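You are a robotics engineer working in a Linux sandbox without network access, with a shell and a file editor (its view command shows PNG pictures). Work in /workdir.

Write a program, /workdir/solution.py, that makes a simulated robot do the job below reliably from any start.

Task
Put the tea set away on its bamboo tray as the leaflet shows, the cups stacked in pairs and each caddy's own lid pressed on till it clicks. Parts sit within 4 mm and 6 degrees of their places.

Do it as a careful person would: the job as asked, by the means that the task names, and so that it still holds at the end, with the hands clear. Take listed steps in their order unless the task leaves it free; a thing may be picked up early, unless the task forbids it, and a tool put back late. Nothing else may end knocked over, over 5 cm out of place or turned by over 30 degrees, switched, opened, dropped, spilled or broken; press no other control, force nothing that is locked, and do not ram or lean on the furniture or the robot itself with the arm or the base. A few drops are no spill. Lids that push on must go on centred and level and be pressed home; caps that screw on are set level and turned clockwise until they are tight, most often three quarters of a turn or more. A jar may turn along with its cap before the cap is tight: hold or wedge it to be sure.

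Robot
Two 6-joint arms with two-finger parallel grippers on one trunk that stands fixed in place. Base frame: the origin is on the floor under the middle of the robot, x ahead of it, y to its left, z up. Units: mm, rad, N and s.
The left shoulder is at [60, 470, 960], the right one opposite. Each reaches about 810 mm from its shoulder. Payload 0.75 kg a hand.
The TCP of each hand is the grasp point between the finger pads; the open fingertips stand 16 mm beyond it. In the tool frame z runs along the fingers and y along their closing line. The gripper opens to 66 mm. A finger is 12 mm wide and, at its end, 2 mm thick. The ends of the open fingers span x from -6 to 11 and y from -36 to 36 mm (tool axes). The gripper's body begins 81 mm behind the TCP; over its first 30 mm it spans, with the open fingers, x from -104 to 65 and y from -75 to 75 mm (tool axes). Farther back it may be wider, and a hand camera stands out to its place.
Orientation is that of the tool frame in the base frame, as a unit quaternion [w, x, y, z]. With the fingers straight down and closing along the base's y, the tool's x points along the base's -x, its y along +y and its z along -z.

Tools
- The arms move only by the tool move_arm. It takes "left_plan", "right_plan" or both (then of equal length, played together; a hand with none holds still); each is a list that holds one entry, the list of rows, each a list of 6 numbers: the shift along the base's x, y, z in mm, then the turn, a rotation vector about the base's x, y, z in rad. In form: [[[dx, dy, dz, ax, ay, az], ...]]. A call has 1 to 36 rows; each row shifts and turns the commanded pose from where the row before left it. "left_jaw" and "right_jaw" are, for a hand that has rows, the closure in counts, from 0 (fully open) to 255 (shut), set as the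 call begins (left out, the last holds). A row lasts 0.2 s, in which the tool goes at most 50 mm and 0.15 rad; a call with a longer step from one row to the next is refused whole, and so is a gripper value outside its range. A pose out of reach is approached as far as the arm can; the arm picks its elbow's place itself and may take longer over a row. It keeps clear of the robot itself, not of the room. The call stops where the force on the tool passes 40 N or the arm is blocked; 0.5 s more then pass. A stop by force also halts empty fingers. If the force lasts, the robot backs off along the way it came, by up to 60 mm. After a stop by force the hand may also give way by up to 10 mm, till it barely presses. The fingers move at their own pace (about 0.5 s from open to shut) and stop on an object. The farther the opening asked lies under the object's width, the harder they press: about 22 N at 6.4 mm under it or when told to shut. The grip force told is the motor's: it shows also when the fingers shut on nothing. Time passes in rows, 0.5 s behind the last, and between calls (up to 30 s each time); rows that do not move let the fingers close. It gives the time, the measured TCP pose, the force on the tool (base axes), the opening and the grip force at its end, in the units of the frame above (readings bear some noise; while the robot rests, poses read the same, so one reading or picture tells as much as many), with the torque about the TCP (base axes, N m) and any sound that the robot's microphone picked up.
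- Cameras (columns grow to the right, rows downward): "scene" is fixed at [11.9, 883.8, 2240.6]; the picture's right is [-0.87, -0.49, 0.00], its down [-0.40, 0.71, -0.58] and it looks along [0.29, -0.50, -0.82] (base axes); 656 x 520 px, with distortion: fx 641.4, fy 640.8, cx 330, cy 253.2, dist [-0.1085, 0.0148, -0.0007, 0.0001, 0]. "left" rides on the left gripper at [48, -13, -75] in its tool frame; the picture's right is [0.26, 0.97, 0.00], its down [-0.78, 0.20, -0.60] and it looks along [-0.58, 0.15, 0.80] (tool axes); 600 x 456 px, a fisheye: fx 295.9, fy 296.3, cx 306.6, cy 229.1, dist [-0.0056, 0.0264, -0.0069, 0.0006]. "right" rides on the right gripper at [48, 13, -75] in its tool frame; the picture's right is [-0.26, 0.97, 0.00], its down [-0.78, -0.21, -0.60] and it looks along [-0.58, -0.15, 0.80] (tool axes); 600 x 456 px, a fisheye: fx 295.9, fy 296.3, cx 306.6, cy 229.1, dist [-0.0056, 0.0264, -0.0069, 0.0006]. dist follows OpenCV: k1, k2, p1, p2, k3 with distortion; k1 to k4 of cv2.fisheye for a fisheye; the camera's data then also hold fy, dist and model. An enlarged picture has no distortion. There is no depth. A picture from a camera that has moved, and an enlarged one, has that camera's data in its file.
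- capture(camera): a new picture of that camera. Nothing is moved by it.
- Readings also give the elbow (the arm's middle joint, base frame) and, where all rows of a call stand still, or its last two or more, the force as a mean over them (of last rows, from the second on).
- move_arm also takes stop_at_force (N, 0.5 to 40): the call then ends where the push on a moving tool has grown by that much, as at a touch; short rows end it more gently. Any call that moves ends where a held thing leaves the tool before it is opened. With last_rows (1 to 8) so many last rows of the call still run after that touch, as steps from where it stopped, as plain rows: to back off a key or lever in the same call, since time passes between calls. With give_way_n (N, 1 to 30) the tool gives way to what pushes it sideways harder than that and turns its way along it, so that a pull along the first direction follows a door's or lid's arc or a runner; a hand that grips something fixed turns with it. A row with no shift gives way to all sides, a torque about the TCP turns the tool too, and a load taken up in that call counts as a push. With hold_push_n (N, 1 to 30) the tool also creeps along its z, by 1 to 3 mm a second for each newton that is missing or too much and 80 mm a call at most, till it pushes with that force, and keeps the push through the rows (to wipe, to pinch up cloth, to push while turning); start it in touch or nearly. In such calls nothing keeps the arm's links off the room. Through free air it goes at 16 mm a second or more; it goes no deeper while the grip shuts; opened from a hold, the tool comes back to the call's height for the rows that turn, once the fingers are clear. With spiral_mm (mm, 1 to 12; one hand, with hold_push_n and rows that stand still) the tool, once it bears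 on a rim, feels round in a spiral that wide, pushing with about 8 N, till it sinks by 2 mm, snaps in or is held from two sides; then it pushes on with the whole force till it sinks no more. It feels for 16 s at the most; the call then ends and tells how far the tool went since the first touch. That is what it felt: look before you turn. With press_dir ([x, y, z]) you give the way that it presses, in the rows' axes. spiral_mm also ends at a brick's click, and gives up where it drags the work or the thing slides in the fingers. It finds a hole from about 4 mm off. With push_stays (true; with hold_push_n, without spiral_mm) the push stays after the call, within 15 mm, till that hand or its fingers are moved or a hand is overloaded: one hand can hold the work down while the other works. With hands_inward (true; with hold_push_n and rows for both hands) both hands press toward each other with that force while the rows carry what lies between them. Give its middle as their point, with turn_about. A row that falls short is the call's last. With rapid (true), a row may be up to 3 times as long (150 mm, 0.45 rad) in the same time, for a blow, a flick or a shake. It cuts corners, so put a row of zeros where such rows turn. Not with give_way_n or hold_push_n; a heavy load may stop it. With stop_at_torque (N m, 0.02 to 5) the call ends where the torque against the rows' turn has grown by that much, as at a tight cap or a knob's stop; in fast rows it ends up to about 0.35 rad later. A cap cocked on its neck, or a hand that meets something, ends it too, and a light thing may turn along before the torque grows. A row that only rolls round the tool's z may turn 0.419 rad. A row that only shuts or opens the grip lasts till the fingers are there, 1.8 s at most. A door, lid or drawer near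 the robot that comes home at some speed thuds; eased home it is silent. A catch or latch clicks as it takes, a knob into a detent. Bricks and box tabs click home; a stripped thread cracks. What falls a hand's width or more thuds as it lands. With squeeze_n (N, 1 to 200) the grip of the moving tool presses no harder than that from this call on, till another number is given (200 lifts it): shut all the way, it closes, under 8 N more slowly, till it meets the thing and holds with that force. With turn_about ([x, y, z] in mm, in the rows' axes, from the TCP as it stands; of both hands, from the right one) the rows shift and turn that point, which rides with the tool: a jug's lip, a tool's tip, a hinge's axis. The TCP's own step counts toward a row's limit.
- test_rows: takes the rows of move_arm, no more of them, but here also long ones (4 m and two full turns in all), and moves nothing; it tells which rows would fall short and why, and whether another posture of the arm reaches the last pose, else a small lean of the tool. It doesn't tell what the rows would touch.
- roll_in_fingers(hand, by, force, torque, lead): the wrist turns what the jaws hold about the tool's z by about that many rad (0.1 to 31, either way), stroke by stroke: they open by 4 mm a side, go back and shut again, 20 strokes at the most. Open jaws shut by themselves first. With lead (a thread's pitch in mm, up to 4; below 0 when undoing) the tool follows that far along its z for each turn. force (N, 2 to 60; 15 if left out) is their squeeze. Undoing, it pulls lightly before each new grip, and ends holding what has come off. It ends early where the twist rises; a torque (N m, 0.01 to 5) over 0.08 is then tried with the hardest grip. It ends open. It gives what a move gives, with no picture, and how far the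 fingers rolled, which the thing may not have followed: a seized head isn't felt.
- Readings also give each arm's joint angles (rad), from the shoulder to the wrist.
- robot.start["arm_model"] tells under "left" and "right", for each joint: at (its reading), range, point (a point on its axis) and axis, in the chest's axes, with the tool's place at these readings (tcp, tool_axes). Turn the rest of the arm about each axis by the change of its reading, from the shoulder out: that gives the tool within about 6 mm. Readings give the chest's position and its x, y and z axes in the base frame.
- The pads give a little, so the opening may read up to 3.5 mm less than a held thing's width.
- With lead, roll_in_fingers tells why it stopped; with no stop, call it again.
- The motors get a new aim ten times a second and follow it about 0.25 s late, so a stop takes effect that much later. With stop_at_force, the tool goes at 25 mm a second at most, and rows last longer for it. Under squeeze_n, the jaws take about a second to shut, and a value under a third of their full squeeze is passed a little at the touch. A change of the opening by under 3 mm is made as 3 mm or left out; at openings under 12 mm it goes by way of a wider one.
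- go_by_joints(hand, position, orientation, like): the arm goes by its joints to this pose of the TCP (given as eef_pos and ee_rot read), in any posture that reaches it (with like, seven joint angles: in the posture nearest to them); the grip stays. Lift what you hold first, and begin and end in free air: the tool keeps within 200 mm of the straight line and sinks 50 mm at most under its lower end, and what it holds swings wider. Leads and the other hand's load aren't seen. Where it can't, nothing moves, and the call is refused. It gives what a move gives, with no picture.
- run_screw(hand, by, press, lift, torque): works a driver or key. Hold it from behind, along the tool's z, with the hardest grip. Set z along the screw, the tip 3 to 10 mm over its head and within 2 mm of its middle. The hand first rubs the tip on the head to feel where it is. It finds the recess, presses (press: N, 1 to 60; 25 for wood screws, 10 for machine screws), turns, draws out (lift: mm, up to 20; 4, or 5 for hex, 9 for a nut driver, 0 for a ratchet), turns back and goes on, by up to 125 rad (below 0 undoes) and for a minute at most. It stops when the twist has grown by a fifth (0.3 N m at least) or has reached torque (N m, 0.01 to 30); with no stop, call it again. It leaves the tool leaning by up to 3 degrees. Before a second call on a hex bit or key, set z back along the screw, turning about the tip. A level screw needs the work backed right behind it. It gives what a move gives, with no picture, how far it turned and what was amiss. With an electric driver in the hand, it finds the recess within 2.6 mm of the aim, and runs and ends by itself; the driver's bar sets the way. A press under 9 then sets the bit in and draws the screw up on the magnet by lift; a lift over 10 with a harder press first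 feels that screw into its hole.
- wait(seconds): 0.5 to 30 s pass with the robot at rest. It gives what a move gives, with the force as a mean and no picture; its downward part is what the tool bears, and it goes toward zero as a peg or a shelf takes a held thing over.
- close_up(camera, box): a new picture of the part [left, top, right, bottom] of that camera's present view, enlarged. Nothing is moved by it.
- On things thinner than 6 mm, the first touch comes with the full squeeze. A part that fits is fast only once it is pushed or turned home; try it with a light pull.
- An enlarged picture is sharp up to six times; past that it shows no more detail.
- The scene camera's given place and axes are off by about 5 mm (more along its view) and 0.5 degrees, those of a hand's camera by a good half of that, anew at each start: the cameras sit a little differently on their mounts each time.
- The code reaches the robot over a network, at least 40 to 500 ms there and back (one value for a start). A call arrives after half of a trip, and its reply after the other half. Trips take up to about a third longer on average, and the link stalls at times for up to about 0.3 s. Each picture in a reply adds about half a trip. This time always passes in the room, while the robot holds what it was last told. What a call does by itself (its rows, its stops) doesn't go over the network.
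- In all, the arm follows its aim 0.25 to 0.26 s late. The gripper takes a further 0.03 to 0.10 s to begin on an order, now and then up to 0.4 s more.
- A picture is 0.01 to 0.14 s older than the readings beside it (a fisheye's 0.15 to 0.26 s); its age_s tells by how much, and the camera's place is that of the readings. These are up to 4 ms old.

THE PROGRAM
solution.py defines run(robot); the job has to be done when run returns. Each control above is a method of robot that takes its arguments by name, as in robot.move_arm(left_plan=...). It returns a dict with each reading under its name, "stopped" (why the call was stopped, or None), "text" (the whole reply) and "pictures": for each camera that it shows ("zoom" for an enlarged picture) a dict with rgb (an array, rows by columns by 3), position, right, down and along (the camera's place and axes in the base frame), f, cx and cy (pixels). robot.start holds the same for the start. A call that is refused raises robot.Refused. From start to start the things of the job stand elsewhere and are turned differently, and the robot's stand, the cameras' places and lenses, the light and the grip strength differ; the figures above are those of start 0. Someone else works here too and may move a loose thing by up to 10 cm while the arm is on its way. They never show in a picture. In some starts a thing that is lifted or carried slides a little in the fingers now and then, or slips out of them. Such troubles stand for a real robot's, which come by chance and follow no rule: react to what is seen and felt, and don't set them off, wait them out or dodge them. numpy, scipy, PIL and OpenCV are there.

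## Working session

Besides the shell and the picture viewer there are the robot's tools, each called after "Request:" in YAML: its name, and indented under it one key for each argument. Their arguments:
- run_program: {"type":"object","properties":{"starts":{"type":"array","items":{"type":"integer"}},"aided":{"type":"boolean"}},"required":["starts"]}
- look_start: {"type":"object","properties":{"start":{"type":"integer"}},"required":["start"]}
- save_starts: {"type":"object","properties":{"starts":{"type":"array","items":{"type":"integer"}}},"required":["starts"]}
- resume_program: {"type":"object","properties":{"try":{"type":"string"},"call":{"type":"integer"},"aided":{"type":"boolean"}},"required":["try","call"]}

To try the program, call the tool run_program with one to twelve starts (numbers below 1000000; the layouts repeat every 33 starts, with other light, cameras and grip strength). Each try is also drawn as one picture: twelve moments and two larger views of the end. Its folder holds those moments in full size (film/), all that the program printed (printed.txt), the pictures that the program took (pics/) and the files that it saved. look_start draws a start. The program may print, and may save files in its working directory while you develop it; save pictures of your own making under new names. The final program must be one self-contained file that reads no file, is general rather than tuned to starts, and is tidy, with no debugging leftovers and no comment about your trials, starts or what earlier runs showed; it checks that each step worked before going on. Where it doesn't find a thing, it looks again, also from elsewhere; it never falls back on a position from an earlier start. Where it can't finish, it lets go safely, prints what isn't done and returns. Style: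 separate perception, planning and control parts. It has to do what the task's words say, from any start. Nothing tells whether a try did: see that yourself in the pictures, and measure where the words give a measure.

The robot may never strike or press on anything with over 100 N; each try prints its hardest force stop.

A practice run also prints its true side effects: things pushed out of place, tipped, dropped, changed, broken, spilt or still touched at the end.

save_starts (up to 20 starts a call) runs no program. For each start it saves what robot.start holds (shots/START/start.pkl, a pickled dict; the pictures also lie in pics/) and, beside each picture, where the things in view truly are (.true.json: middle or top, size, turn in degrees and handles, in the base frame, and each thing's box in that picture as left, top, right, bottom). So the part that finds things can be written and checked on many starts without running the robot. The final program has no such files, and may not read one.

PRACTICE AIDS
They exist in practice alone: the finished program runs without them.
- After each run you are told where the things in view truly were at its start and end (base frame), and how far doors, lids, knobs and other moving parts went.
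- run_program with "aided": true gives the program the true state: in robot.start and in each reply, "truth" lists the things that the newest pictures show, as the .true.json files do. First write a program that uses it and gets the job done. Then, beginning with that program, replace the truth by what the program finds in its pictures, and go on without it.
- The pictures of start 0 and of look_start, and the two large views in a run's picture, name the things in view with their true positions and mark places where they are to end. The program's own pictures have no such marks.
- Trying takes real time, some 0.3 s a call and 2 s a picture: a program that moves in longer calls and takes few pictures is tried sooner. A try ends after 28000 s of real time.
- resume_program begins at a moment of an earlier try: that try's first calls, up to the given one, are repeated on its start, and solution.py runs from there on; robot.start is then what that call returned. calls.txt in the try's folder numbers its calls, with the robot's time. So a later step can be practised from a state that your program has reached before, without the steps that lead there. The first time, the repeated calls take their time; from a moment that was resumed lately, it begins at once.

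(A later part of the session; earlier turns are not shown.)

View /workdir/view/a.png

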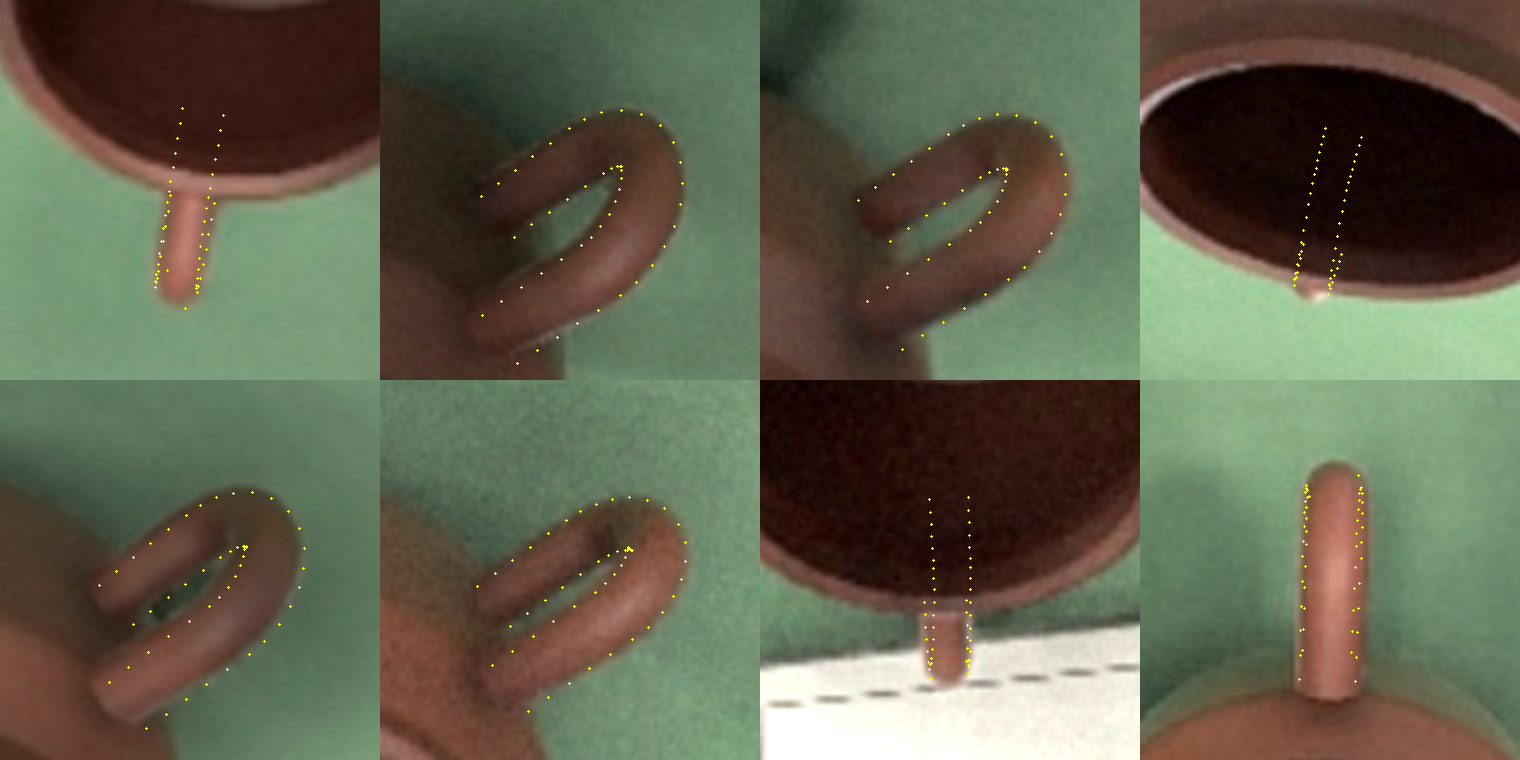

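```bash
cd /workdir && ls -la src dev && wc -l src/*.py && cat mk.sh
```

```text
dev:
total 556
drwxr-xr-x 2 agent agent   4096 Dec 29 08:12 .
drwxr-xr-x 9 agent agent   4096 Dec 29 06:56 ..
-rw-r--r-- 1 agent agent 357325 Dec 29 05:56 cal007.pkl
-rw-r--r-- 1 agent agent   1078 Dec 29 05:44 gripview.py
-rw-r--r-- 1 agent agent   2995 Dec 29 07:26 h.py
-rw-r--r-- 1 agent agent   4023 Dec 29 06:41 lib.py
-rw-r--r-- 1 agent agent   1427 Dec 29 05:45 meas.py
-rw-r--r-- 1 agent agent   2739 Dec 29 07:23 shape.py
-rw-r--r-- 1 agent agent    867 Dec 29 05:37 sheet.py
-rw-r--r-- 1 agent agent    545 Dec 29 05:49 t1.py
-rw-r--r-- 1 agent agent    683 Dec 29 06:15 t10.py
-rw-r--r-- 1 agent agent    657 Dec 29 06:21 t11.py
-rw-r--r-- 1 agent agent    948 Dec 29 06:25 t12.py
-rw-r--r-- 1 agent agent    687 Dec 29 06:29 t13.py
-rw-r--r-- 1 agent agent    646 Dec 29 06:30 t14.py
-rw-r--r-- 1 agent agent    471 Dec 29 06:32 t15.py
-rw-r--r-- 1 agent agent   1441 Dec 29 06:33 t16.py
-rw-r--r-- 1 agent agent   1210 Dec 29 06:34 t17.py
-rw-r--r-- 1 agent agent    536 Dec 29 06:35 t18.py
-rw-r--r-- 1 agent agent   1650 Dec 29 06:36 t19.py
-rw-r--r-- 1 agent agent    702 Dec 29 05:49 t2.py
-rw-r--r-- 1 agent agent   1584 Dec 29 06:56 t20.py
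-rw-r--r-- 1 agent agent    795 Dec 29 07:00 t21.py
-rw-r--r-- 1 agent agent    963 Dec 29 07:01 t22.py
-rw-r--r-- 1 agent agent    125 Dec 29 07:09 t23.py
-rw-r--r-- 1 agent agent   1386 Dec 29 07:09 t24.py
-rw-r--r-- 1 agent agent    494 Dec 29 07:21 t25.py
-rw-r--r-- 1 agent agent    616 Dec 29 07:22 t26.py
-rw-r--r-- 1 agent agent    637 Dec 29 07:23 t27.py
-rw-r--r-- 1 agent agent    318 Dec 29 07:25 t28.py
-rw-r--r-- 1 agent agent    406 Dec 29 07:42 t29.py
-rw-r--r-- 1 agent agent   1968 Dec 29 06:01 t3.py
-rw-r--r-- 1 agent agent    203 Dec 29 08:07 t30.py
-rw-r--r-- 1 agent agent    672 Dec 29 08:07 t31.py
-rw-r--r-- 1 agent agent   2177 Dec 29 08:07 t32.py
-rw-r--r-- 1 agent agent   2723 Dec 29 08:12 t33.py
-rw-r--r-- 1 agent agent   1418 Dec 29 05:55 t4.py
-rw-r--r-- 1 agent agent   1948 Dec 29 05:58 t5.py
-rw-r--r-- 1 agent agent    626 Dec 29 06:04 t6.py
-rw-r--r-- 1 agent agent    501 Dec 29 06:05 t7.py
-rw-r--r-- 1 agent agent    431 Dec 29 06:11 t8.py
-rw-r--r-- 1 agent agent    951 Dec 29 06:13 t9.py
-rw-r--r-- 1 agent agent    830 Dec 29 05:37 tr.py
-rw-r--r-- 1 agent agent   1056 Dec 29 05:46 traymeas.py
-rw-r--r-- 1 agent agent   1880 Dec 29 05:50 x1.py
-rw-r--r-- 1 agent agent   1486 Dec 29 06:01 x2.py
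-rw-r--r-- 1 agent agent   2832 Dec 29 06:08 x3.py
-rw-r--r-- 1 agent agent    949 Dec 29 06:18 x4.py
-rw-r--r-- 1 agent agent    949 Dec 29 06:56 x5.py
-rw-r--r-- 1 agent agent   1081 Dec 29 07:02 x6.py
-rw-r--r-- 1 agent agent   1908 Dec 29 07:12 x7.py
-rw-r--r-- 1 agent agent     22 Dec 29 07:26 x8.py

src:
total 124
drwxr-xr-x 2 agent agent  4096 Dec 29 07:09 .
drwxr-xr-x 9 agent agent  4096 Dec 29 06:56 ..
-rw-r--r-- 1 agent agent  2767 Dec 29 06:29 00_head.py
-rw-r--r-- 1 agent agent 12666 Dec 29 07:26 10_shapes.py
-rw-r--r-- 1 agent agent  5054 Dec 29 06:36 15_kin.py
-rw-r--r-- 1 agent agent 12853 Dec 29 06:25 20_vision.py
-rw-r--r-- 1 agent agent  4633 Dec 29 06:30 25_find.py
-rw-r--r-- 1 agent agent  6495 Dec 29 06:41 26_parts.py
-rw-r--r-- 1 agent agent  3622 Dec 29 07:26 27_clutter.py
-rw-r--r-- 1 agent agent  1244 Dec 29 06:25 28_obstacles.py
-rw-r--r-- 1 agent agent  1199 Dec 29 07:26 29_world.py
-rw-r--r-- 1 agent agent  2967 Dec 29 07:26 30_plan.py
-rw-r--r-- 1 agent agent  7436 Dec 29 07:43 32_grasp.py
-rw-r--r-- 1 agent agent  1974 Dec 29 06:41 34_route.py
-rw-r--r-- 1 agent agent  7170 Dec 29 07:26 40_control.py
-rw-r--r-- 1 agent agent 17473 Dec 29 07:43 50_task.py
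  102 src/00_head.py
  250 src/10_shapes.py
  111 src/15_kin.py
  253 src/20_vision.py
   99 src/25_find.py
  120 src/26_parts.py
   58 src/27_clutter.py
   22 src/28_obstacles.py
   27 src/29_world.py
   50 src/30_plan.py
  143 src/32_grasp.py
   35 src/34_route.py
  141 src/40_control.py
  373 src/50_task.py
 1784 total
#!/bin/sh
cd /workdir; python - "$@" <<'PY'
import glob,sys
parts=[open(f).read().strip('\n') for f in sorted(glob.glob('src/*.py'))]+[open('dev/%s.py'%a).read().strip('\n') for a in sys.argv[1:]]
open('solution.py','w').write('\n\n\n'.join(parts)+'\n')
PY
python -c "import ast;ast.parse(open('solution.py').read())"
```

```bash
cd /workdir && cat src/00_head.py src/10_shapes.py src/15_kin.py src/20_vision.py
```

```text
"""Puts the tea set away on its bamboo tray in the order of the leaflet.

Units are mm, rad, N and s. A pose is a 4 x 4 matrix. The file has four parts:
shapes, perception, planning and control.
"""
import copy
import functools
import itertools
from dataclasses import dataclass, field

import cv2
import numpy as np
from scipy import ndimage
from scipy.spatial import ConvexHull
from scipy.spatial.transform import Rotation

TABLE_Z = 740.0
DEG = np.pi / 180
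UP = np.array([0.0, 0.0, 1.0])


# ---------------------------------------------------------------- geometry

def unit(v):
    v = np.asarray(v, float)
    return v / np.maximum(np.linalg.norm(v, axis=-1, keepdims=True), 1e-12)


def wrap(angle):
    return (angle + np.pi) % (2 * np.pi) - np.pi


def rotation(vector):
    return Rotation.from_rotvec(vector).as_matrix()


def rotation_vector(matrix):
    return Rotation.from_matrix(matrix).as_rotvec()


def make_pose(position=(0, 0, 0), axes=None):
    pose = np.tile(np.eye(4), (*np.shape(position)[:-1], 1, 1))
    pose[..., :3, 3] = position
    if axes is not None:
        pose[..., :3, :3] = axes
    return pose


def upright(x, y, z, yaw=0.0):
    return make_pose((x, y, z), rotation(UP * yaw))


def inverse(pose):
    return make_pose(-pose[:3, :3].T @ pose[:3, 3], pose[:3, :3].T)


def apply(pose, points):
    """The points moved by a pose, or by each of an array of poses."""
    shift = pose[:3, 3] if pose.ndim == 2 else pose[..., None, :3, 3]
    return np.asarray(points, float) @ np.swapaxes(pose[..., :3, :3], -1, -2) + shift


def nudged(pose, step):
    """The pose shifted by step[:3] and turned about its own origin by step[3:]."""
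    return make_pose(pose[:3, 3] + step[:3], rotation(step[3:]) @ pose[:3, :3])


def lifted(pose, height):
    return make_pose(UP * height) @ pose


def difference(pose, other):
    """The step that nudges other onto pose."""
    return np.r_[pose[:3, 3] - other[:3, 3], rotation_vector(pose[:3, :3] @ other[:3, :3].T)]


def carried(lever):
    """The matrix that turns a pose step into the step of a pose carried along at this lever."""
    matrix = np.eye(6)
    matrix[:3, 3:] = np.cross(np.eye(3), lever).T
    return matrix


def turn_between(a, b):
    """The smallest rotation that takes direction a to direction b."""
    axis = np.cross(a, b)
    return rotation(unit(axis) * np.arctan2(np.linalg.norm(axis), np.dot(a, b)))


def yaw_of(pose):
    return np.arctan2(pose[1, 0] - pose[0, 1], pose[0, 0] + pose[1, 1])


def tilt_of(pose):
    return np.arccos(np.clip(pose[2, 2], -1, 1))


def spread(shift, turn):
    """A covariance of pose steps from the standard deviations of shift and turn."""
    return np.diag(np.r_[np.broadcast_to(shift, 3), np.broadcast_to(turn, 3)] ** 2)


# ------------------------------------------------------------------ shapes
# A solid can trace rays and list the curves that may show as edges. Colours
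# are as seen beside cloth of the colour CLOTH; SHINY has no colour of its own.

CLOTH = (92, 117, 91)
SHINY = (np.nan,) * 3


def sampled_lines(starts, ends, step):
    points, tangents = [np.zeros((0, 3))], [np.zeros((0, 3))]
    for a, b in zip(starts, ends):
        count = max(1, round(np.linalg.norm(b - a) / step))
        points.append(a + (b - a) * ((np.arange(count) + 0.5) / count)[:, None])
        tangents.append(np.tile(unit(b - a), (count, 1)))
    return np.vstack(points), np.vstack(tangents)


class Turned:
    """A solid of revolution from rows of radius, height and the colour of the face that follows."""

    def __init__(self, rows):
        self.profile = np.array([row[:2] for row in rows], float)
        self.colours = np.array([row[2] for row in rows[:-1]], float)

    def trace(self, eye, rays):
        (r0, z0), (dr, dz) = self.profile[:-1].T, np.diff(self.profile, axis=0).T
        k0, k1 = dz * r0 + (eye[2] - z0) * dr, rays[:, 2:] * dr
        a = dz ** 2 * (rays[:, :1] ** 2 + rays[:, 1:2] ** 2) - k1 ** 2
        b = dz ** 2 * (rays[:, :2] @ eye[:2])[:, None] - k0 * k1
        c = dz ** 2 * (eye[:2] @ eye[:2]) - k0 ** 2
        with np.errstate(invalid="ignore", divide="ignore"):
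            root = np.where(dz == 0, 0.0, np.sqrt(b * b - a * c))
            depth = np.stack([(-b - root) / a, (-b + root) / a])
            r = np.hypot(eye[0] + depth * rays[:, :1], eye[1] + depth * rays[:, 1:2])
            z = eye[2] + depth * rays[:, 2:]
            along = ((r - r0) * dr + (z - z0) * dz) / (dr ** 2 + dz ** 2)
            off = np.abs((r - r0) * dz - (z - z0) * dr)
            depth = np.where((depth > 0) & (along >= 0) & (along <= 1) & (off < 0.05), depth, np.inf).min(0)
        face = depth.argmin(1)
        return depth.min(1), face, self.colours[face]

    def curves(self, eye, step):
        points, tangents = [], []
        for r, z in self.profile[self.profile[:, 0] > 0]:
            angle = np.linspace(0, 2 * np.pi, max(6, round(2 * np.pi * r / step)), endpoint=False)
            points.append(np.c_[r * np.cos(angle), r * np.sin(angle), np.full_like(angle, z)])
            tangents.append(np.c_[-np.sin(angle), np.cos(angle), np.zeros_like(angle)])
        starts, ends = [], []
        for (r0, z0), (r1, z1) in zip(self.profile[:-1], self.profile[1:]):
            if z1 > z0:
                cosine = (r0 - (r1 - r0) * (z0 - eye[2]) / (z1 - z0)) / max(np.hypot(*eye[:2]), 1e-6)
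                for side in (1, -1) if abs(cosine) < 1 else ():
                    angle = np.arctan2(eye[1], eye[0]) + side * np.arccos(cosine)
                    starts.append(np.array([r0 * np.cos(angle), r0 * np.sin(angle), z0]))
                    ends.append(np.array([r1 * np.cos(angle), r1 * np.sin(angle), z1]))
        line_points, line_tangents = sampled_lines(starts, ends, step)
        return np.vstack(points + [line_points]), np.vstack(tangents + [line_tangents])


class Block:
    """The convex hull of some corners; faces that look up have the first colour."""

    def __init__(self, corners, top, side):
        corners = np.array(corners, float)
        hull = ConvexHull(corners)
        self.planes, face = np.unique(hull.equations.round(4), axis=0, return_inverse=True)
        self.colours = np.where(self.planes[:, 2:3] > 0.9, top, side).astype(float)
        creases = {tuple(sorted(np.delete(hull.simplices[i], k))) for i in range(len(face)) for k in range(3)
                   if face[i] != face[hull.neighbors[i, k]]}
        self.creases = corners[np.array(sorted(creases))]

    def trace(self, eye, rays):
        slope = rays @ self.planes[:, :3].T
        depth = -(self.planes[:, :3] @ eye + self.planes[:, 3]) / np.where(slope == 0, 1e-12, slope)
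        entry = np.where(slope < 0, depth, -np.inf)
        first, face = entry.max(1), entry.argmax(1)
        hit = (first > 0) & (first < np.where(slope >= 0, depth, np.inf).min(1))
        return np.where(hit, first, np.inf), face, self.colours[face]

    def curves(self, eye, step):
        return sampled_lines(self.creases[:, 0], self.creases[:, 1], step)


class Board(Block):
    """A block with round recesses in its top, each given as (x, y, Turned)."""

    def __init__(self, corners, top, side, recesses):
        super().__init__(corners, top, side)
        self.recesses = [(np.array([x, y, 0.0]), solid) for x, y, solid in recesses]

    def trace(self, eye, rays):
        depth, face, colour = super().trace(eye, rays)
        on_top = np.isfinite(depth) & (self.planes[face, 2] > 0.9)
        spot = eye + rays * np.where(on_top, depth, 0)[:, None]
        for centre, solid in self.recesses:
            inside = on_top & (np.hypot(*(spot - centre)[:, :2].T) < solid.profile[-1, 0] - 0.01)
            if inside.any():
                depth[inside], inner, colour[inside] = solid.trace(eye - centre, rays[inside])
                face[inside] = inner + len(self.planes)
        return depth, face, colour

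    def curves(self, eye, step):
        found = [super().curves(eye, step)]
        for centre, solid in self.recesses:
            points, tangents = solid.curves(eye - centre, step)
            found.append((points + centre, tangents))
        return np.vstack([f[0] for f in found]), np.vstack([f[1] for f in found])


def box_corners(xs, ys, zs):
    return list(itertools.product(xs, ys, zs))


def tube(path, radius, colour):
    """Cylinders along a path of (x, z) points, each with its pose."""
    path = np.array([(x, 0, z) for x, z in path], float)
    solids = []
    for a, b in zip(path[:-1], path[1:]):
        length = np.linalg.norm(b - a)
        rows = [(0, -0.5, colour), (radius, -0.5, colour), (radius, length + 0.5, colour), (0, length + 0.5, colour)]
        solids.append((Turned(rows), make_pose(a, turn_between(UP, unit(b - a)))))
    return solids


@dataclass(eq=False)
class Shape:
    """Solids with their poses; the origin is the middle of the underside."""
    solids: list
    radius: float
    height: float
    rim: tuple = ()         # the height and the radii of the circles by which it is found
    grip: tuple = ()        # how far down the fingers reach on it, its width there and their opening beforehand
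    posts: list = None      # upright cylinders that hold all of it, each as x, radius and top
    reach: float = 0.0      # how far it extends from its axis with whatever stands out
    lip: float = 0.0        # how far the rim is drawn out along x
    directed: bool = False  # whether its turn about the axis shows

    def __post_init__(self):
        self.reach = self.reach or self.radius
        self.posts = [(0, self.radius, self.height)] if self.posts is None else self.posts

    def drawn_out(self, points):
        angle = np.arctan2(points[:, 1], points[:, 0])
        rise = np.clip((points[:, 2] - self.height + 12) / 12, 0, 1)
        bulge = self.lip * rise ** 2 * np.exp(-(angle / LIP_WIDTH) ** 2)
        return points + bulge[:, None] * np.c_[np.cos(angle), np.sin(angle), np.zeros_like(angle)]


def turned_shape(rows, extra=(), **more):
    solid = Turned(rows)
    return Shape([(solid, np.eye(4)), *extra], *solid.profile.max(0), **more)


CLAY, CLAY_TOP, CLAY_INSIDE = (68, 49, 38), (116, 80, 68), (34, 15, 10)
CHINA, CHINA_TOP, CHINA_INSIDE = (104, 112, 102), (188, 193, 182), (105, 107, 99)
BAMBOO, BAMBOO_SIDE, BAMBOO_FLOOR = (179, 142, 83), (72, 55, 26), (140, 105, 58)
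LACQUER = {"green": ((26, 55, 32), (45, 96, 63)), "red": ((80, 29, 19), (150, 47, 41))}
LIP_WIDTH = 0.31

POT = turned_shape(
    [(0, 0, CLAY), (27, 0, CLAY), (29, 2.5, CLAY), (29, 37, CLAY), (27.5, 41, CLAY), (24.2, 46, CLAY),
     (24.2, 50, CLAY_TOP), (21.2, 50, CLAY_INSIDE), (21.2, 4, CLAY_INSIDE), (0, 4, None)],
    tube([(-29, 36), (-42, 36), (-48, 32), (-49.5, 27), (-48, 22), (-42, 18), (-29, 18)], 3, CLAY)
    + tube([(29, 27), (41, 35), (45.3, 47)], 3.8, CLAY), rim=(50, 21.2, 24.2), grip=(23, 58, 66), reach=53,
    posts=[(0, 29, 42), (0, 25, 50), (-34, 5, 40), (-41, 5, 40), (-48, 5, 38), (33, 6, 38), (40, 5, 46), (46, 5, 52)], directed=True)
PITCHER = turned_shape(
    [(0, 0, CHINA), (24.5, 0, CHINA), (27, 3, CHINA), (27, 48, CHINA), (26, 55, CHINA), (26.7, 62, CHINA_TOP),
     (24.6, 62, CHINA_INSIDE), (24, 4, CHINA_INSIDE), (0, 4, None)], rim=(62, 24.6, 26.7), grip=(36, 54, 66), posts=[(0, 27, 62), (24, 9, 62)], reach=33, lip=5, directed=True)
INFUSER = turned_shape(
    [(0, 0, SHINY), (17, 0, SHINY), (20.2, 4, SHINY), (20.2, 31.3, SHINY), (24, 31.3, SHINY), (24, 39, SHINY),
     (17.4, 39, SHINY), (17.4, 2.5, SHINY), (0, 2.5, None)], rim=(39, 17.4, 24), grip=(31.5, 48, 62))
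POT_LID = turned_shape(
    [(0, 0, CLAY), (16.2, 0, CLAY), (16.2, 7, CLAY), (24, 7, CLAY), (24, 9.5, CLAY_TOP), (5, 13, CLAY),
     (5, 16, CLAY), (8, 17, CLAY), (8, 25, CLAY), (7, 26, CLAY), (0, 26, None)], rim=(9, 24), grip=(14.5, 16, 34), posts=[(0, 24, 11), (0, 8, 26)])
CUP = turned_shape(
    [(0, 0, CHINA_INSIDE), (17.5, 0, CHINA_INSIDE), (18.8, 2, CHINA_INSIDE), (18.8, 8, CHINA_INSIDE), (23, 9, CHINA),
     (23, 24.8, (35, 50, 70)), (23, 27.8, CHINA), (23, 32, CHINA_TOP), (20, 32, CHINA_INSIDE),
     (20, 10, CHINA_INSIDE), (0, 4, None)], rim=(32, 20, 23), grip=(19, 46, 60))
CADDY = {name: turned_shape(
    [(0, 0, side), (21, 0, side), (22, 1, side), (22, 49.7, top), (18.5, 49.7, SHINY), (18.5, 61.8, SHINY),
     (17.4, 61.8, SHINY), (17.4, 2, SHINY), (0, 2, None)], rim=(62, 18), grip=(34, 44, 58)) for name, (side, top) in LACQUER.items()}
CADDY_LID = {name: turned_shape(
    [(0, 13, side), (19.5, 13, side), (19.5, 0, side), (22.1, 0, side), (22.1, 14.7, np.mean([side, top], 0)),
     (21.1, 16.2, top), (0, 16.2, None)], rim=(15, 22), grip=(4, 44.6, 58)) for name, (side, top) in LACQUER.items()}

TRAY_TOP, RECESS_FLOOR = 26.0, 10.0
RECESSES = {"pot": (-55, 38, 30.2), "pitcher": (65, 38, 28.2), "outer cup": (-90.3, -44, 24.2),
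            "inner cup": (-27.6, -44, 24.2), "green caddy": (33, -44, 23.2), "red caddy": (93.2, -44, 23.2)}
FELT = {"green caddy": (40, 100, 66), "red caddy": (130, 40, 42)}


@dataclass
class Seat:
    """Where the leaflet puts a part: in its recess, or on another part."""
    shape: Shape
    base: str = None            # the part that it stands on
    rise: float = RECESS_FLOOR  # the height of its underside over that of the base or the tray
    depth: float = TRAY_TOP - RECESS_FLOOR  # how far it sinks in
    yaw: float = 0.0
    pressed: bool = False


STEPS = [{"pot": Seat(POT), "pitcher": Seat(PITCHER, yaw=np.pi)},
         {"infuser": Seat(INFUSER, "pot", 19.5, 30.5)},
         {"pot lid": Seat(POT_LID, "infuser", 33.5, 6)},
         {f"{place} cup": Seat(CUP) for place in ("outer", "inner")},
         {f"{place} top cup": Seat(CUP, f"{place} cup", 24, 8) for place in ("outer", "inner")},
         {f"{name} caddy": Seat(CADDY[name]) for name in LACQUER},
         {f"{name} lid": Seat(CADDY_LID[name], f"{name} caddy", 50, 12, pressed=True) for name in LACQUER}]
SEATS = {name: seat for step in STEPS for name, seat in step.items()}
PARTS = {name: seat.shape for name, seat in SEATS.items()}


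def recess(name):
    x, y, r = RECESSES[name]
    return x, y, Turned([(0, RECESS_FLOOR, FELT.get(name, BAMBOO_FLOOR)), (r, RECESS_FLOOR, BAMBOO_SIDE),
                         (r, TRAY_TOP - 1, BAMBOO), (r + 1, TRAY_TOP, None)])


TRAY_HALF = np.array([127.0, 82.0])
TRAY = Shape([(Board(box_corners((-127, 127), (-82, 82), (0, TRAY_TOP)), BAMBOO, BAMBOO_SIDE,
                     [recess(name) for name in RECESSES]), np.eye(4))], 152, TRAY_TOP, posts=[], directed=True)

# Cross-sections of a finger: z in the tool frame, its span in x, and its span in y beyond half the opening.
FINGER_SECTIONS = [(16, -2.5, 8.5, 0, 1.5), (0, -8, 12.5, 1.3, 7.5), (-16, -13, 17, 3, 15),
                   (-36, -20, 23, 4.5, 24), (-44, -23, 29, 5, 26), (-58, -26, 30, 6, 27), (-77, -18, 22, 8, 27)]
DARK = (35, 35, 35)
FINGER = {side: Shape([(Block([(x, side * y, z) for z, x0, x1, y0, y1 in FINGER_SECTIONS
                               for x in (x0, x1) for y in (y0, y1)], DARK, DARK), np.eye(4))], 100, 0)
< truncated lines 332-419 >
... ** 2 - UPPER_ARM ** 2 - FOREARM ** 2) / (2 * UPPER_ARM * FOREARM), -1, 1))
    waist, shoulder = np.arctan2(y, x), np.arctan2(np.hypot(x, y), z) - at_shoulder - UPPER_ARM_BEND
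    elbow = at_elbow + UPPER_ARM_BEND
    rest = about_y(-shoulder - elbow) @ about_z(-waist) @ tool[..., :3, :3]
    return np.stack([waist, shoulder, elbow, np.arctan2(rest[..., 1, 2], rest[..., 0, 2]),
                     np.arccos(np.clip(rest[..., 2, 2], -1, 1)), np.arctan2(rest[..., 2, 1], -rest[..., 2, 0])], -1)


class ArmModel:
    """How an arm truly stands at given joint readings.

    Its values are the joints' offsets, the shift and tilt of its stand, and those of the camera on its mount.
    """
    SPREAD = np.repeat([0.05, 0.05, 6.0, 0.007, 3.5, 0.006], 3)

    def __init__(self, hand, mount):
        self.hand, self.told_mount = hand, mount
        self.set(np.zeros(18))

    def set(self, values):
        self.values, self.offsets = values, values[:6]
        self.stand = nudged(make_pose(SHOULDER[self.hand]), values[6:12]) @ make_pose(-SHOULDER[self.hand])
        self.mount = nudged(self.told_mount, values[12:])

    def tool(self, q):
        return self.stand @ tool_at(self.hand, q + self.offsets)

    def camera(self, q):
        return self.tool(q) @ self.mount

    def joints(self, tool):
        return joints_for(self.hand, inverse(self.stand) @ tool) - self.offsets

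    def leeway(self, tool):
        """By how much the joints keep clear of their stops, of full stretch and of a straight wrist; negative if not."""
        q = self.joints(tool)
        low = [-2.0, -1.5, UPPER_ARM_BEND + max(0.22, 0.2 - self.offsets[2]), -1.7, 0.14, -2.85]
        return (np.minimum(q - low, [2.0, 1.205, 2.8, 1.7, 2.1, 2.85] - q) * [1, 1.5, 0.5, 1, 0.5, 1]).min(-1)

    def camera_gradient(self, q):
        """How the camera's pose changes with the values: 6 by 18."""
        tool = self.tool(q)
        eye = apply(tool, self.mount[:3, 3])
        return np.hstack([joint_motions(self.hand, q + self.offsets, eye), carried(eye - SHOULDER[self.hand]),
                          np.kron(np.eye(2), tool[:3, :3])])
# -------------------------------------------------------------- perception

def sample(image, pixels):
    """Bilinear samples at an array of pixel positions."""
    flat = pixels.reshape(-1, 2).astype(np.float32)
    padded = np.vstack([flat, np.zeros((1024 - len(flat) % 1024, 2), np.float32)]).reshape(-1, 1024, 2)
    values = cv2.remap(image, padded, None, cv2.INTER_LINEAR, borderMode=cv2.BORDER_REPLICATE)
    return values.reshape(-1, *image.shape[2:])[:len(flat)].reshape(*pixels.shape[:-1], *image.shape[2:])


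def balanced(rgb):
    """The picture with its brightness and colour cast set so that the cloth has the colour CLOTH."""
    colours = cv2.GaussianBlur(rgb, (0, 0), 1.5)[::4, ::4].reshape(-1, 3)
    red, green, blue = colours.T
    cloth = (green > 45) & (green > 1.1 * red) & (green > 1.08 * blue) & (green < 1.6 * red)
    return rgb * np.float32(CLOTH / np.median(colours[cloth], axis=0)) if cloth.sum() > 300 else rgb


class Picture:
    """A picture of a hand's fisheye camera, with the arm's joints and the grip's opening when it was taken."""

    def __init__(self, data, model, q, opening):
        self.rgb = balanced(data["rgb"].astype(np.float32))
        self.size = np.array(self.rgb.shape[1::-1])
        self.focal = np.array([data["f"], data["fy"]])
        self.centre = np.array([data["cx"], data["cy"]])
        self.distortion = [*data["dist"][::-1], 1]
        self.model, self.q, self.opening = model, q, opening
        self._blurred = {}
        self.place()

    def place(self, pose=None):
        """Puts the camera at a pose, or else where the arm's model has it."""
        self.pose = self.model.camera(self.q) if pose is None else pose
        self.eye = self.pose[:3, 3]
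        self.tool = self.pose @ inverse(self.model.mount)
        self.fingers = finger_bodies(self.tool, self.opening)

    def blurred(self, sigma):
        if sigma not in self._blurred:
            self._blurred[sigma] = cv2.GaussianBlur(self.rgb, (0, 0), sigma)
        return self._blurred[sigma]

    def _radius(self, angle):
        return angle * np.polyval(self.distortion, angle ** 2)

    def project(self, points):
        local = (points - self.eye) @ self.pose[:3, :3]
        off_axis = np.maximum(np.hypot(local[..., 0], local[..., 1]), 1e-9)
        scale = self._radius(np.minimum(np.arctan2(off_axis, local[..., 2]), 1.6)) / off_axis
        return local[..., :2] * scale[..., None] * self.focal + self.centre

    def rays(self, pixels):
        plane = (pixels - self.centre) / self.focal
        angles = np.linspace(0, 1.4, 700)
        angle = np.interp(np.linalg.norm(plane, axis=-1), self._radius(angles), angles)[..., None]
        return np.concatenate([unit(plane) * np.sin(angle), np.cos(angle)], -1) @ self.pose[:3, :3].T

    def shows(self, pixels):
        u, v = pixels[..., 0], pixels[..., 1]
        return ((u > 4) & (u < self.size[0] - 5) & (v > 4) & (v < 0.88 * self.size[1])
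                & (np.hypot(u - self.centre[0], v - self.centre[1]) < 1.04 * self.focal[0]))

    def gradient(self, points):
        """How the pixels of points change with their position: points by 2 by 3."""
        return np.stack([(self.project(points + d) - self.project(points - d)) / 0.1 for d in np.eye(3) * 0.05], -1)

    def pixels_per_mm(self, point):
        return self.focal[0] / np.linalg.norm(point - self.eye)

    def look_at(self, points, behind=(), sigma=0.7):
        """The colours at points, and whether they are in view past the fingers and the bodies given."""
        coarse = np.mgrid[:self.size[1]:4, :self.size[0]:4][::-1].transpose(1, 2, 0)
        owner = trace([*self.fingers, *behind], self.eye, self.rays(coarse).reshape(-1, 3))[1]
        covered = cv2.dilate(np.float32(owner >= 0).reshape(coarse.shape[:2]), np.ones((3, 3)))
        pixels = self.project(points)
        return sample(self.blurred(sigma), pixels), self.shows(pixels) & (sample(covered, pixels / 4) < 0.3)


def trace(bodies, eye, rays):
    """Depth, body index, face and colour that the rays meet; the cloth has the index -1."""
    depth, owner, face = np.full(len(rays), np.inf), np.full(len(rays), -1), np.zeros(len(rays), int)
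    colour = np.tile(np.array(CLOTH, float), (len(rays), 1))
    for index, body in enumerate(bodies):
        half = body.shape.height / 2
        middle = apply(body.pose, UP * half) - eye
        near = np.flatnonzero(middle @ middle - (rays @ middle) ** 2 < (body.shape.reach + 1) ** 2 + half ** 2)
        for number, (solid, pose) in enumerate(body.shape.solids if len(near) else ()):
            pose = body.pose @ pose
            d, f, c = solid.trace(apply(inverse(pose), eye), rays[near] @ pose[:3, :3])
            closer = d < depth[near]
            hit = near[closer]
            depth[hit], owner[hit], face[hit], colour[hit] = d[closer], index, f[closer] + 100 * number, c[closer]
    return depth, owner, face, colour


@dataclass
class Edges:
    """Points on edges that should show, with the edges' directions and the colour step across each."""
    points: np.ndarray
    tangents: np.ndarray
    contrast: np.ndarray

    def __len__(self):
        return len(self.points)

    def __getitem__(self, which):
        return Edges(self.points[which], self.tangents[which], self.contrast[which])

    def moved(self, motion):
        return Edges(apply(motion, self.points), self.tangents @ motion[:3, :3].T, self.contrast)

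    def in_picture(self, picture):
        """Their pixels and normals."""
        pixels = picture.project(self.points)
        along = unit(picture.project(self.points + 0.05 * self.tangents) - pixels)
        return pixels, along[:, ::-1] * [1, -1]

    def response(self, steps):
        """Colour steps (points by any by 3) measured against the expected ones, in grey levels."""
        signed = np.einsum("n...c,nc->n...", steps, unit(np.nan_to_num(self.contrast)))
        shiny = np.isnan(self.contrast[:, 0])
        signed[shiny] = np.linalg.norm(steps[shiny], axis=-1) - 5
        return signed

    def strength(self):
        """The response at which an edge counts as clearly there."""
        return np.clip(0.25 * np.nan_to_num(np.linalg.norm(self.contrast, axis=1), nan=90), 9, 25)


def joined(many):
    return Edges(*(np.vstack([getattr(edges, name) for edges in many]) for name in ("points", "tangents", "contrast")))


def body_edges(picture, body, others, spacing):
    step = max(0.8, spacing / picture.pixels_per_mm(body.position))
    found = []
    for solid, pose in body.shape.solids:
        points, tangents = solid.curves(apply(inverse(body.pose @ pose), picture.eye), step)
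        found.append(Edges(points, tangents, np.zeros_like(points)).moved(body.pose @ pose))
    edges = joined(found)
    edges = edges[picture.shows(picture.project(edges.points))]
    if not len(edges):
        return edges
    pixels, normals = edges.in_picture(picture)
    offsets = np.array([-2.5, -0.15, 0.15, 2.5])[:, None, None]
    rays = picture.rays(pixels + offsets * normals).reshape(-1, 3)
    traced = trace([body, *picture.fingers, *others], picture.eye, rays)
    depth, owner, face, colour = (t.reshape(4, len(edges), *t.shape[1:]) for t in traced)
    distance = np.linalg.norm(edges.points - picture.eye, axis=1)
    on_body = ((owner[1:3] == 0) & (np.abs(depth[1:3] - distance) < 4)).any(0)
    edges.contrast = colour[2] - colour[1]
    faint = ((owner[1] == owner[2]) & (face[1] == face[2])) | (np.linalg.norm(edges.contrast, axis=1) < 20)
    on_finger = (owner == 1) | (owner == 2)
    edges.contrast[on_finger[1:3].any(0)] = np.nan
    edges = edges[on_body & ~faint & ~(on_finger & (depth < distance)).any(0)]
    if body.shape.lip:
        own = edges.moved(inverse(body.pose))
        points = body.shape.drawn_out(own.points)
        tangents = unit(body.shape.drawn_out(own.points + 0.05 * own.tangents) - points)
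        edges = Edges(points, tangents, own.contrast).moved(body.pose)
    return edges


def visible_edges(picture, bodies, others, spacing=4.0):
    return joined([body_edges(picture, body, [b for b in [*bodies, *others] if b is not body], spacing)
                   for body in bodies])


def edge_scores(picture, edges, pixels, normals, sigma):
    """Per edge point and trial, how well an edge shows there: -1 to 1. Pixels are points by trials by 2."""
    image, across = picture.blurred(sigma), 1.2 * max(sigma, 1.0) * normals[:, None]
    response = edges.response(sample(image, pixels + across) - sample(image, pixels - across))
    return np.tanh(response / (edges.strength()[:, None] * max(1.0, sigma ** 0.5))) * picture.shows(pixels)


def pose_gradient(picture, points, origin):
    """How the pixels of points change with a step of the pose that carries them: points by 2 by 6."""
    shift = picture.gradient(points)
    return np.concatenate([shift, np.cross((points - origin)[:, None], shift)], -1)


def search(picture, edges, origin, covariance, trials=1200):
    """The pose step about origin that best lays the edges on the picture's, from coarse to fine."""
    if len(edges) < 12:
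        return np.zeros(6)
    random = np.random.default_rng(1)
    edges = edges[random.permutation(len(edges))[:200]]
    pixels, normals = edges.in_picture(picture)
    root = np.linalg.cholesky(covariance + 1e-12 * np.eye(6))
    motion = pose_gradient(picture, edges.points, origin) @ root
    gains, modes = np.linalg.eigh(np.einsum("nia,nib->ab", motion, motion) / len(motion))
    gains = np.sqrt(np.maximum(gains, 1e-12))
    best, width = np.zeros((1, 6)), np.ones(6)
    for sigma in (5.0, 3.0, 1.8, 1.0):
        if sigma > 1.0 and sigma > 0.4 * gains.max():
            continue
        steps = best[random.integers(len(best), size=trials)] + (random.normal(size=(trials, 6)) * width) @ modes.T
        steps[:len(best)] = best
        moved = pixels[:, None] + (motion @ steps.T).transpose(0, 2, 1)
        score = edge_scores(picture, edges, moved, normals, sigma).mean(0) - 0.004 * (steps ** 2).sum(1)
        best, width = steps[np.argsort(-score)[:12]], np.minimum(0.7 * sigma / gains, 0.6)
    return root @ best[0]


def nearest_edges(picture, edges, pixels, normals, window):
    """For each point the offset along its normal to the likeliest edge, and how clear that is (0 to 1)."""
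    offsets = np.arange(-window - 1.5, window + 1.51, 0.5)
    colours = sample(picture.blurred(0.7), pixels[:, None] + offsets[:, None] * normals[:, None])
    response, offsets = edges.response(colours[:, 4:] - colours[:, :-4]), offsets[2:-2]
    left, middle, right = response[:, :-2], response[:, 1:-1], response[:, 2:]
    clear = np.where((middle >= left) & (middle > right), np.maximum(middle, 0) / edges.strength()[:, None], 0)
    pick = (np.sqrt(clear) * np.exp(-0.7 * (offsets[1:-1] / window) ** 2)).argmax(1)
    row = np.arange(len(pick))
    left, middle, right, clear = left[row, pick], middle[row, pick], right[row, pick], clear[row, pick]
    fine = 0.25 * (left - right) / np.minimum(left - 2 * middle + right, -1e-6)
    return offsets[1:-1][pick] + np.clip(fine, -0.25, 0.25), np.clip(2 * clear - 0.7, 0, 1)


@dataclass
class Fit:
    pose: np.ndarray
    covariance: np.ndarray
    support: float = 0.0    # the share of the expected edge points that were found
    count: int = 0          # how many were expected


EDGE_NOISE = 1.2


def fit_pose(picture, bodies, others, covariance, wide=True):
    """Fits the pose of the first body to the picture's edges; the rest of the bodies move along with it."""
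    prior = pose = bodies[0].pose
    belief = np.linalg.inv(covariance + 1e-12 * np.eye(6))
    if wide:
        pose = nudged(prior, search(picture, visible_edges(picture, bodies, others, 6.0), prior[:3, 3], covariance))
    for window, renew in ((4, True), (3, False), (2, True), (2, False)):
        if renew:
            moved = [body.at(pose @ inverse(prior) @ body.pose) for body in bodies]
            outline = visible_edges(picture, moved, others).moved(inverse(pose))
            if len(outline) < 12:
                return Fit(prior, covariance)
        edges = outline.moved(pose)
        pixels, normals = edges.in_picture(picture)
        miss, clear = nearest_edges(picture, edges, pixels, normals, window)
        rows = np.einsum("ni,nij->nj", normals, pose_gradient(picture, edges.points, pose[:3, 3]))
        step, pull = np.zeros(6), belief @ difference(prior, pose)
        for scale in np.array([0.6, 0.4, 0.3, 0.3]) * window:
            trust = clear / (1 + ((miss - rows @ step) / scale) ** 2) ** 2 / EDGE_NOISE ** 2
            information = belief + (rows.T * trust) @ rows
            step = np.linalg.solve(information, pull + rows.T @ (trust * miss))
        pose = nudged(pose, step)
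    return Fit(pose, np.linalg.inv(information), np.mean((np.abs(miss - rows @ step) < 1.1) * clear), len(edges))
```

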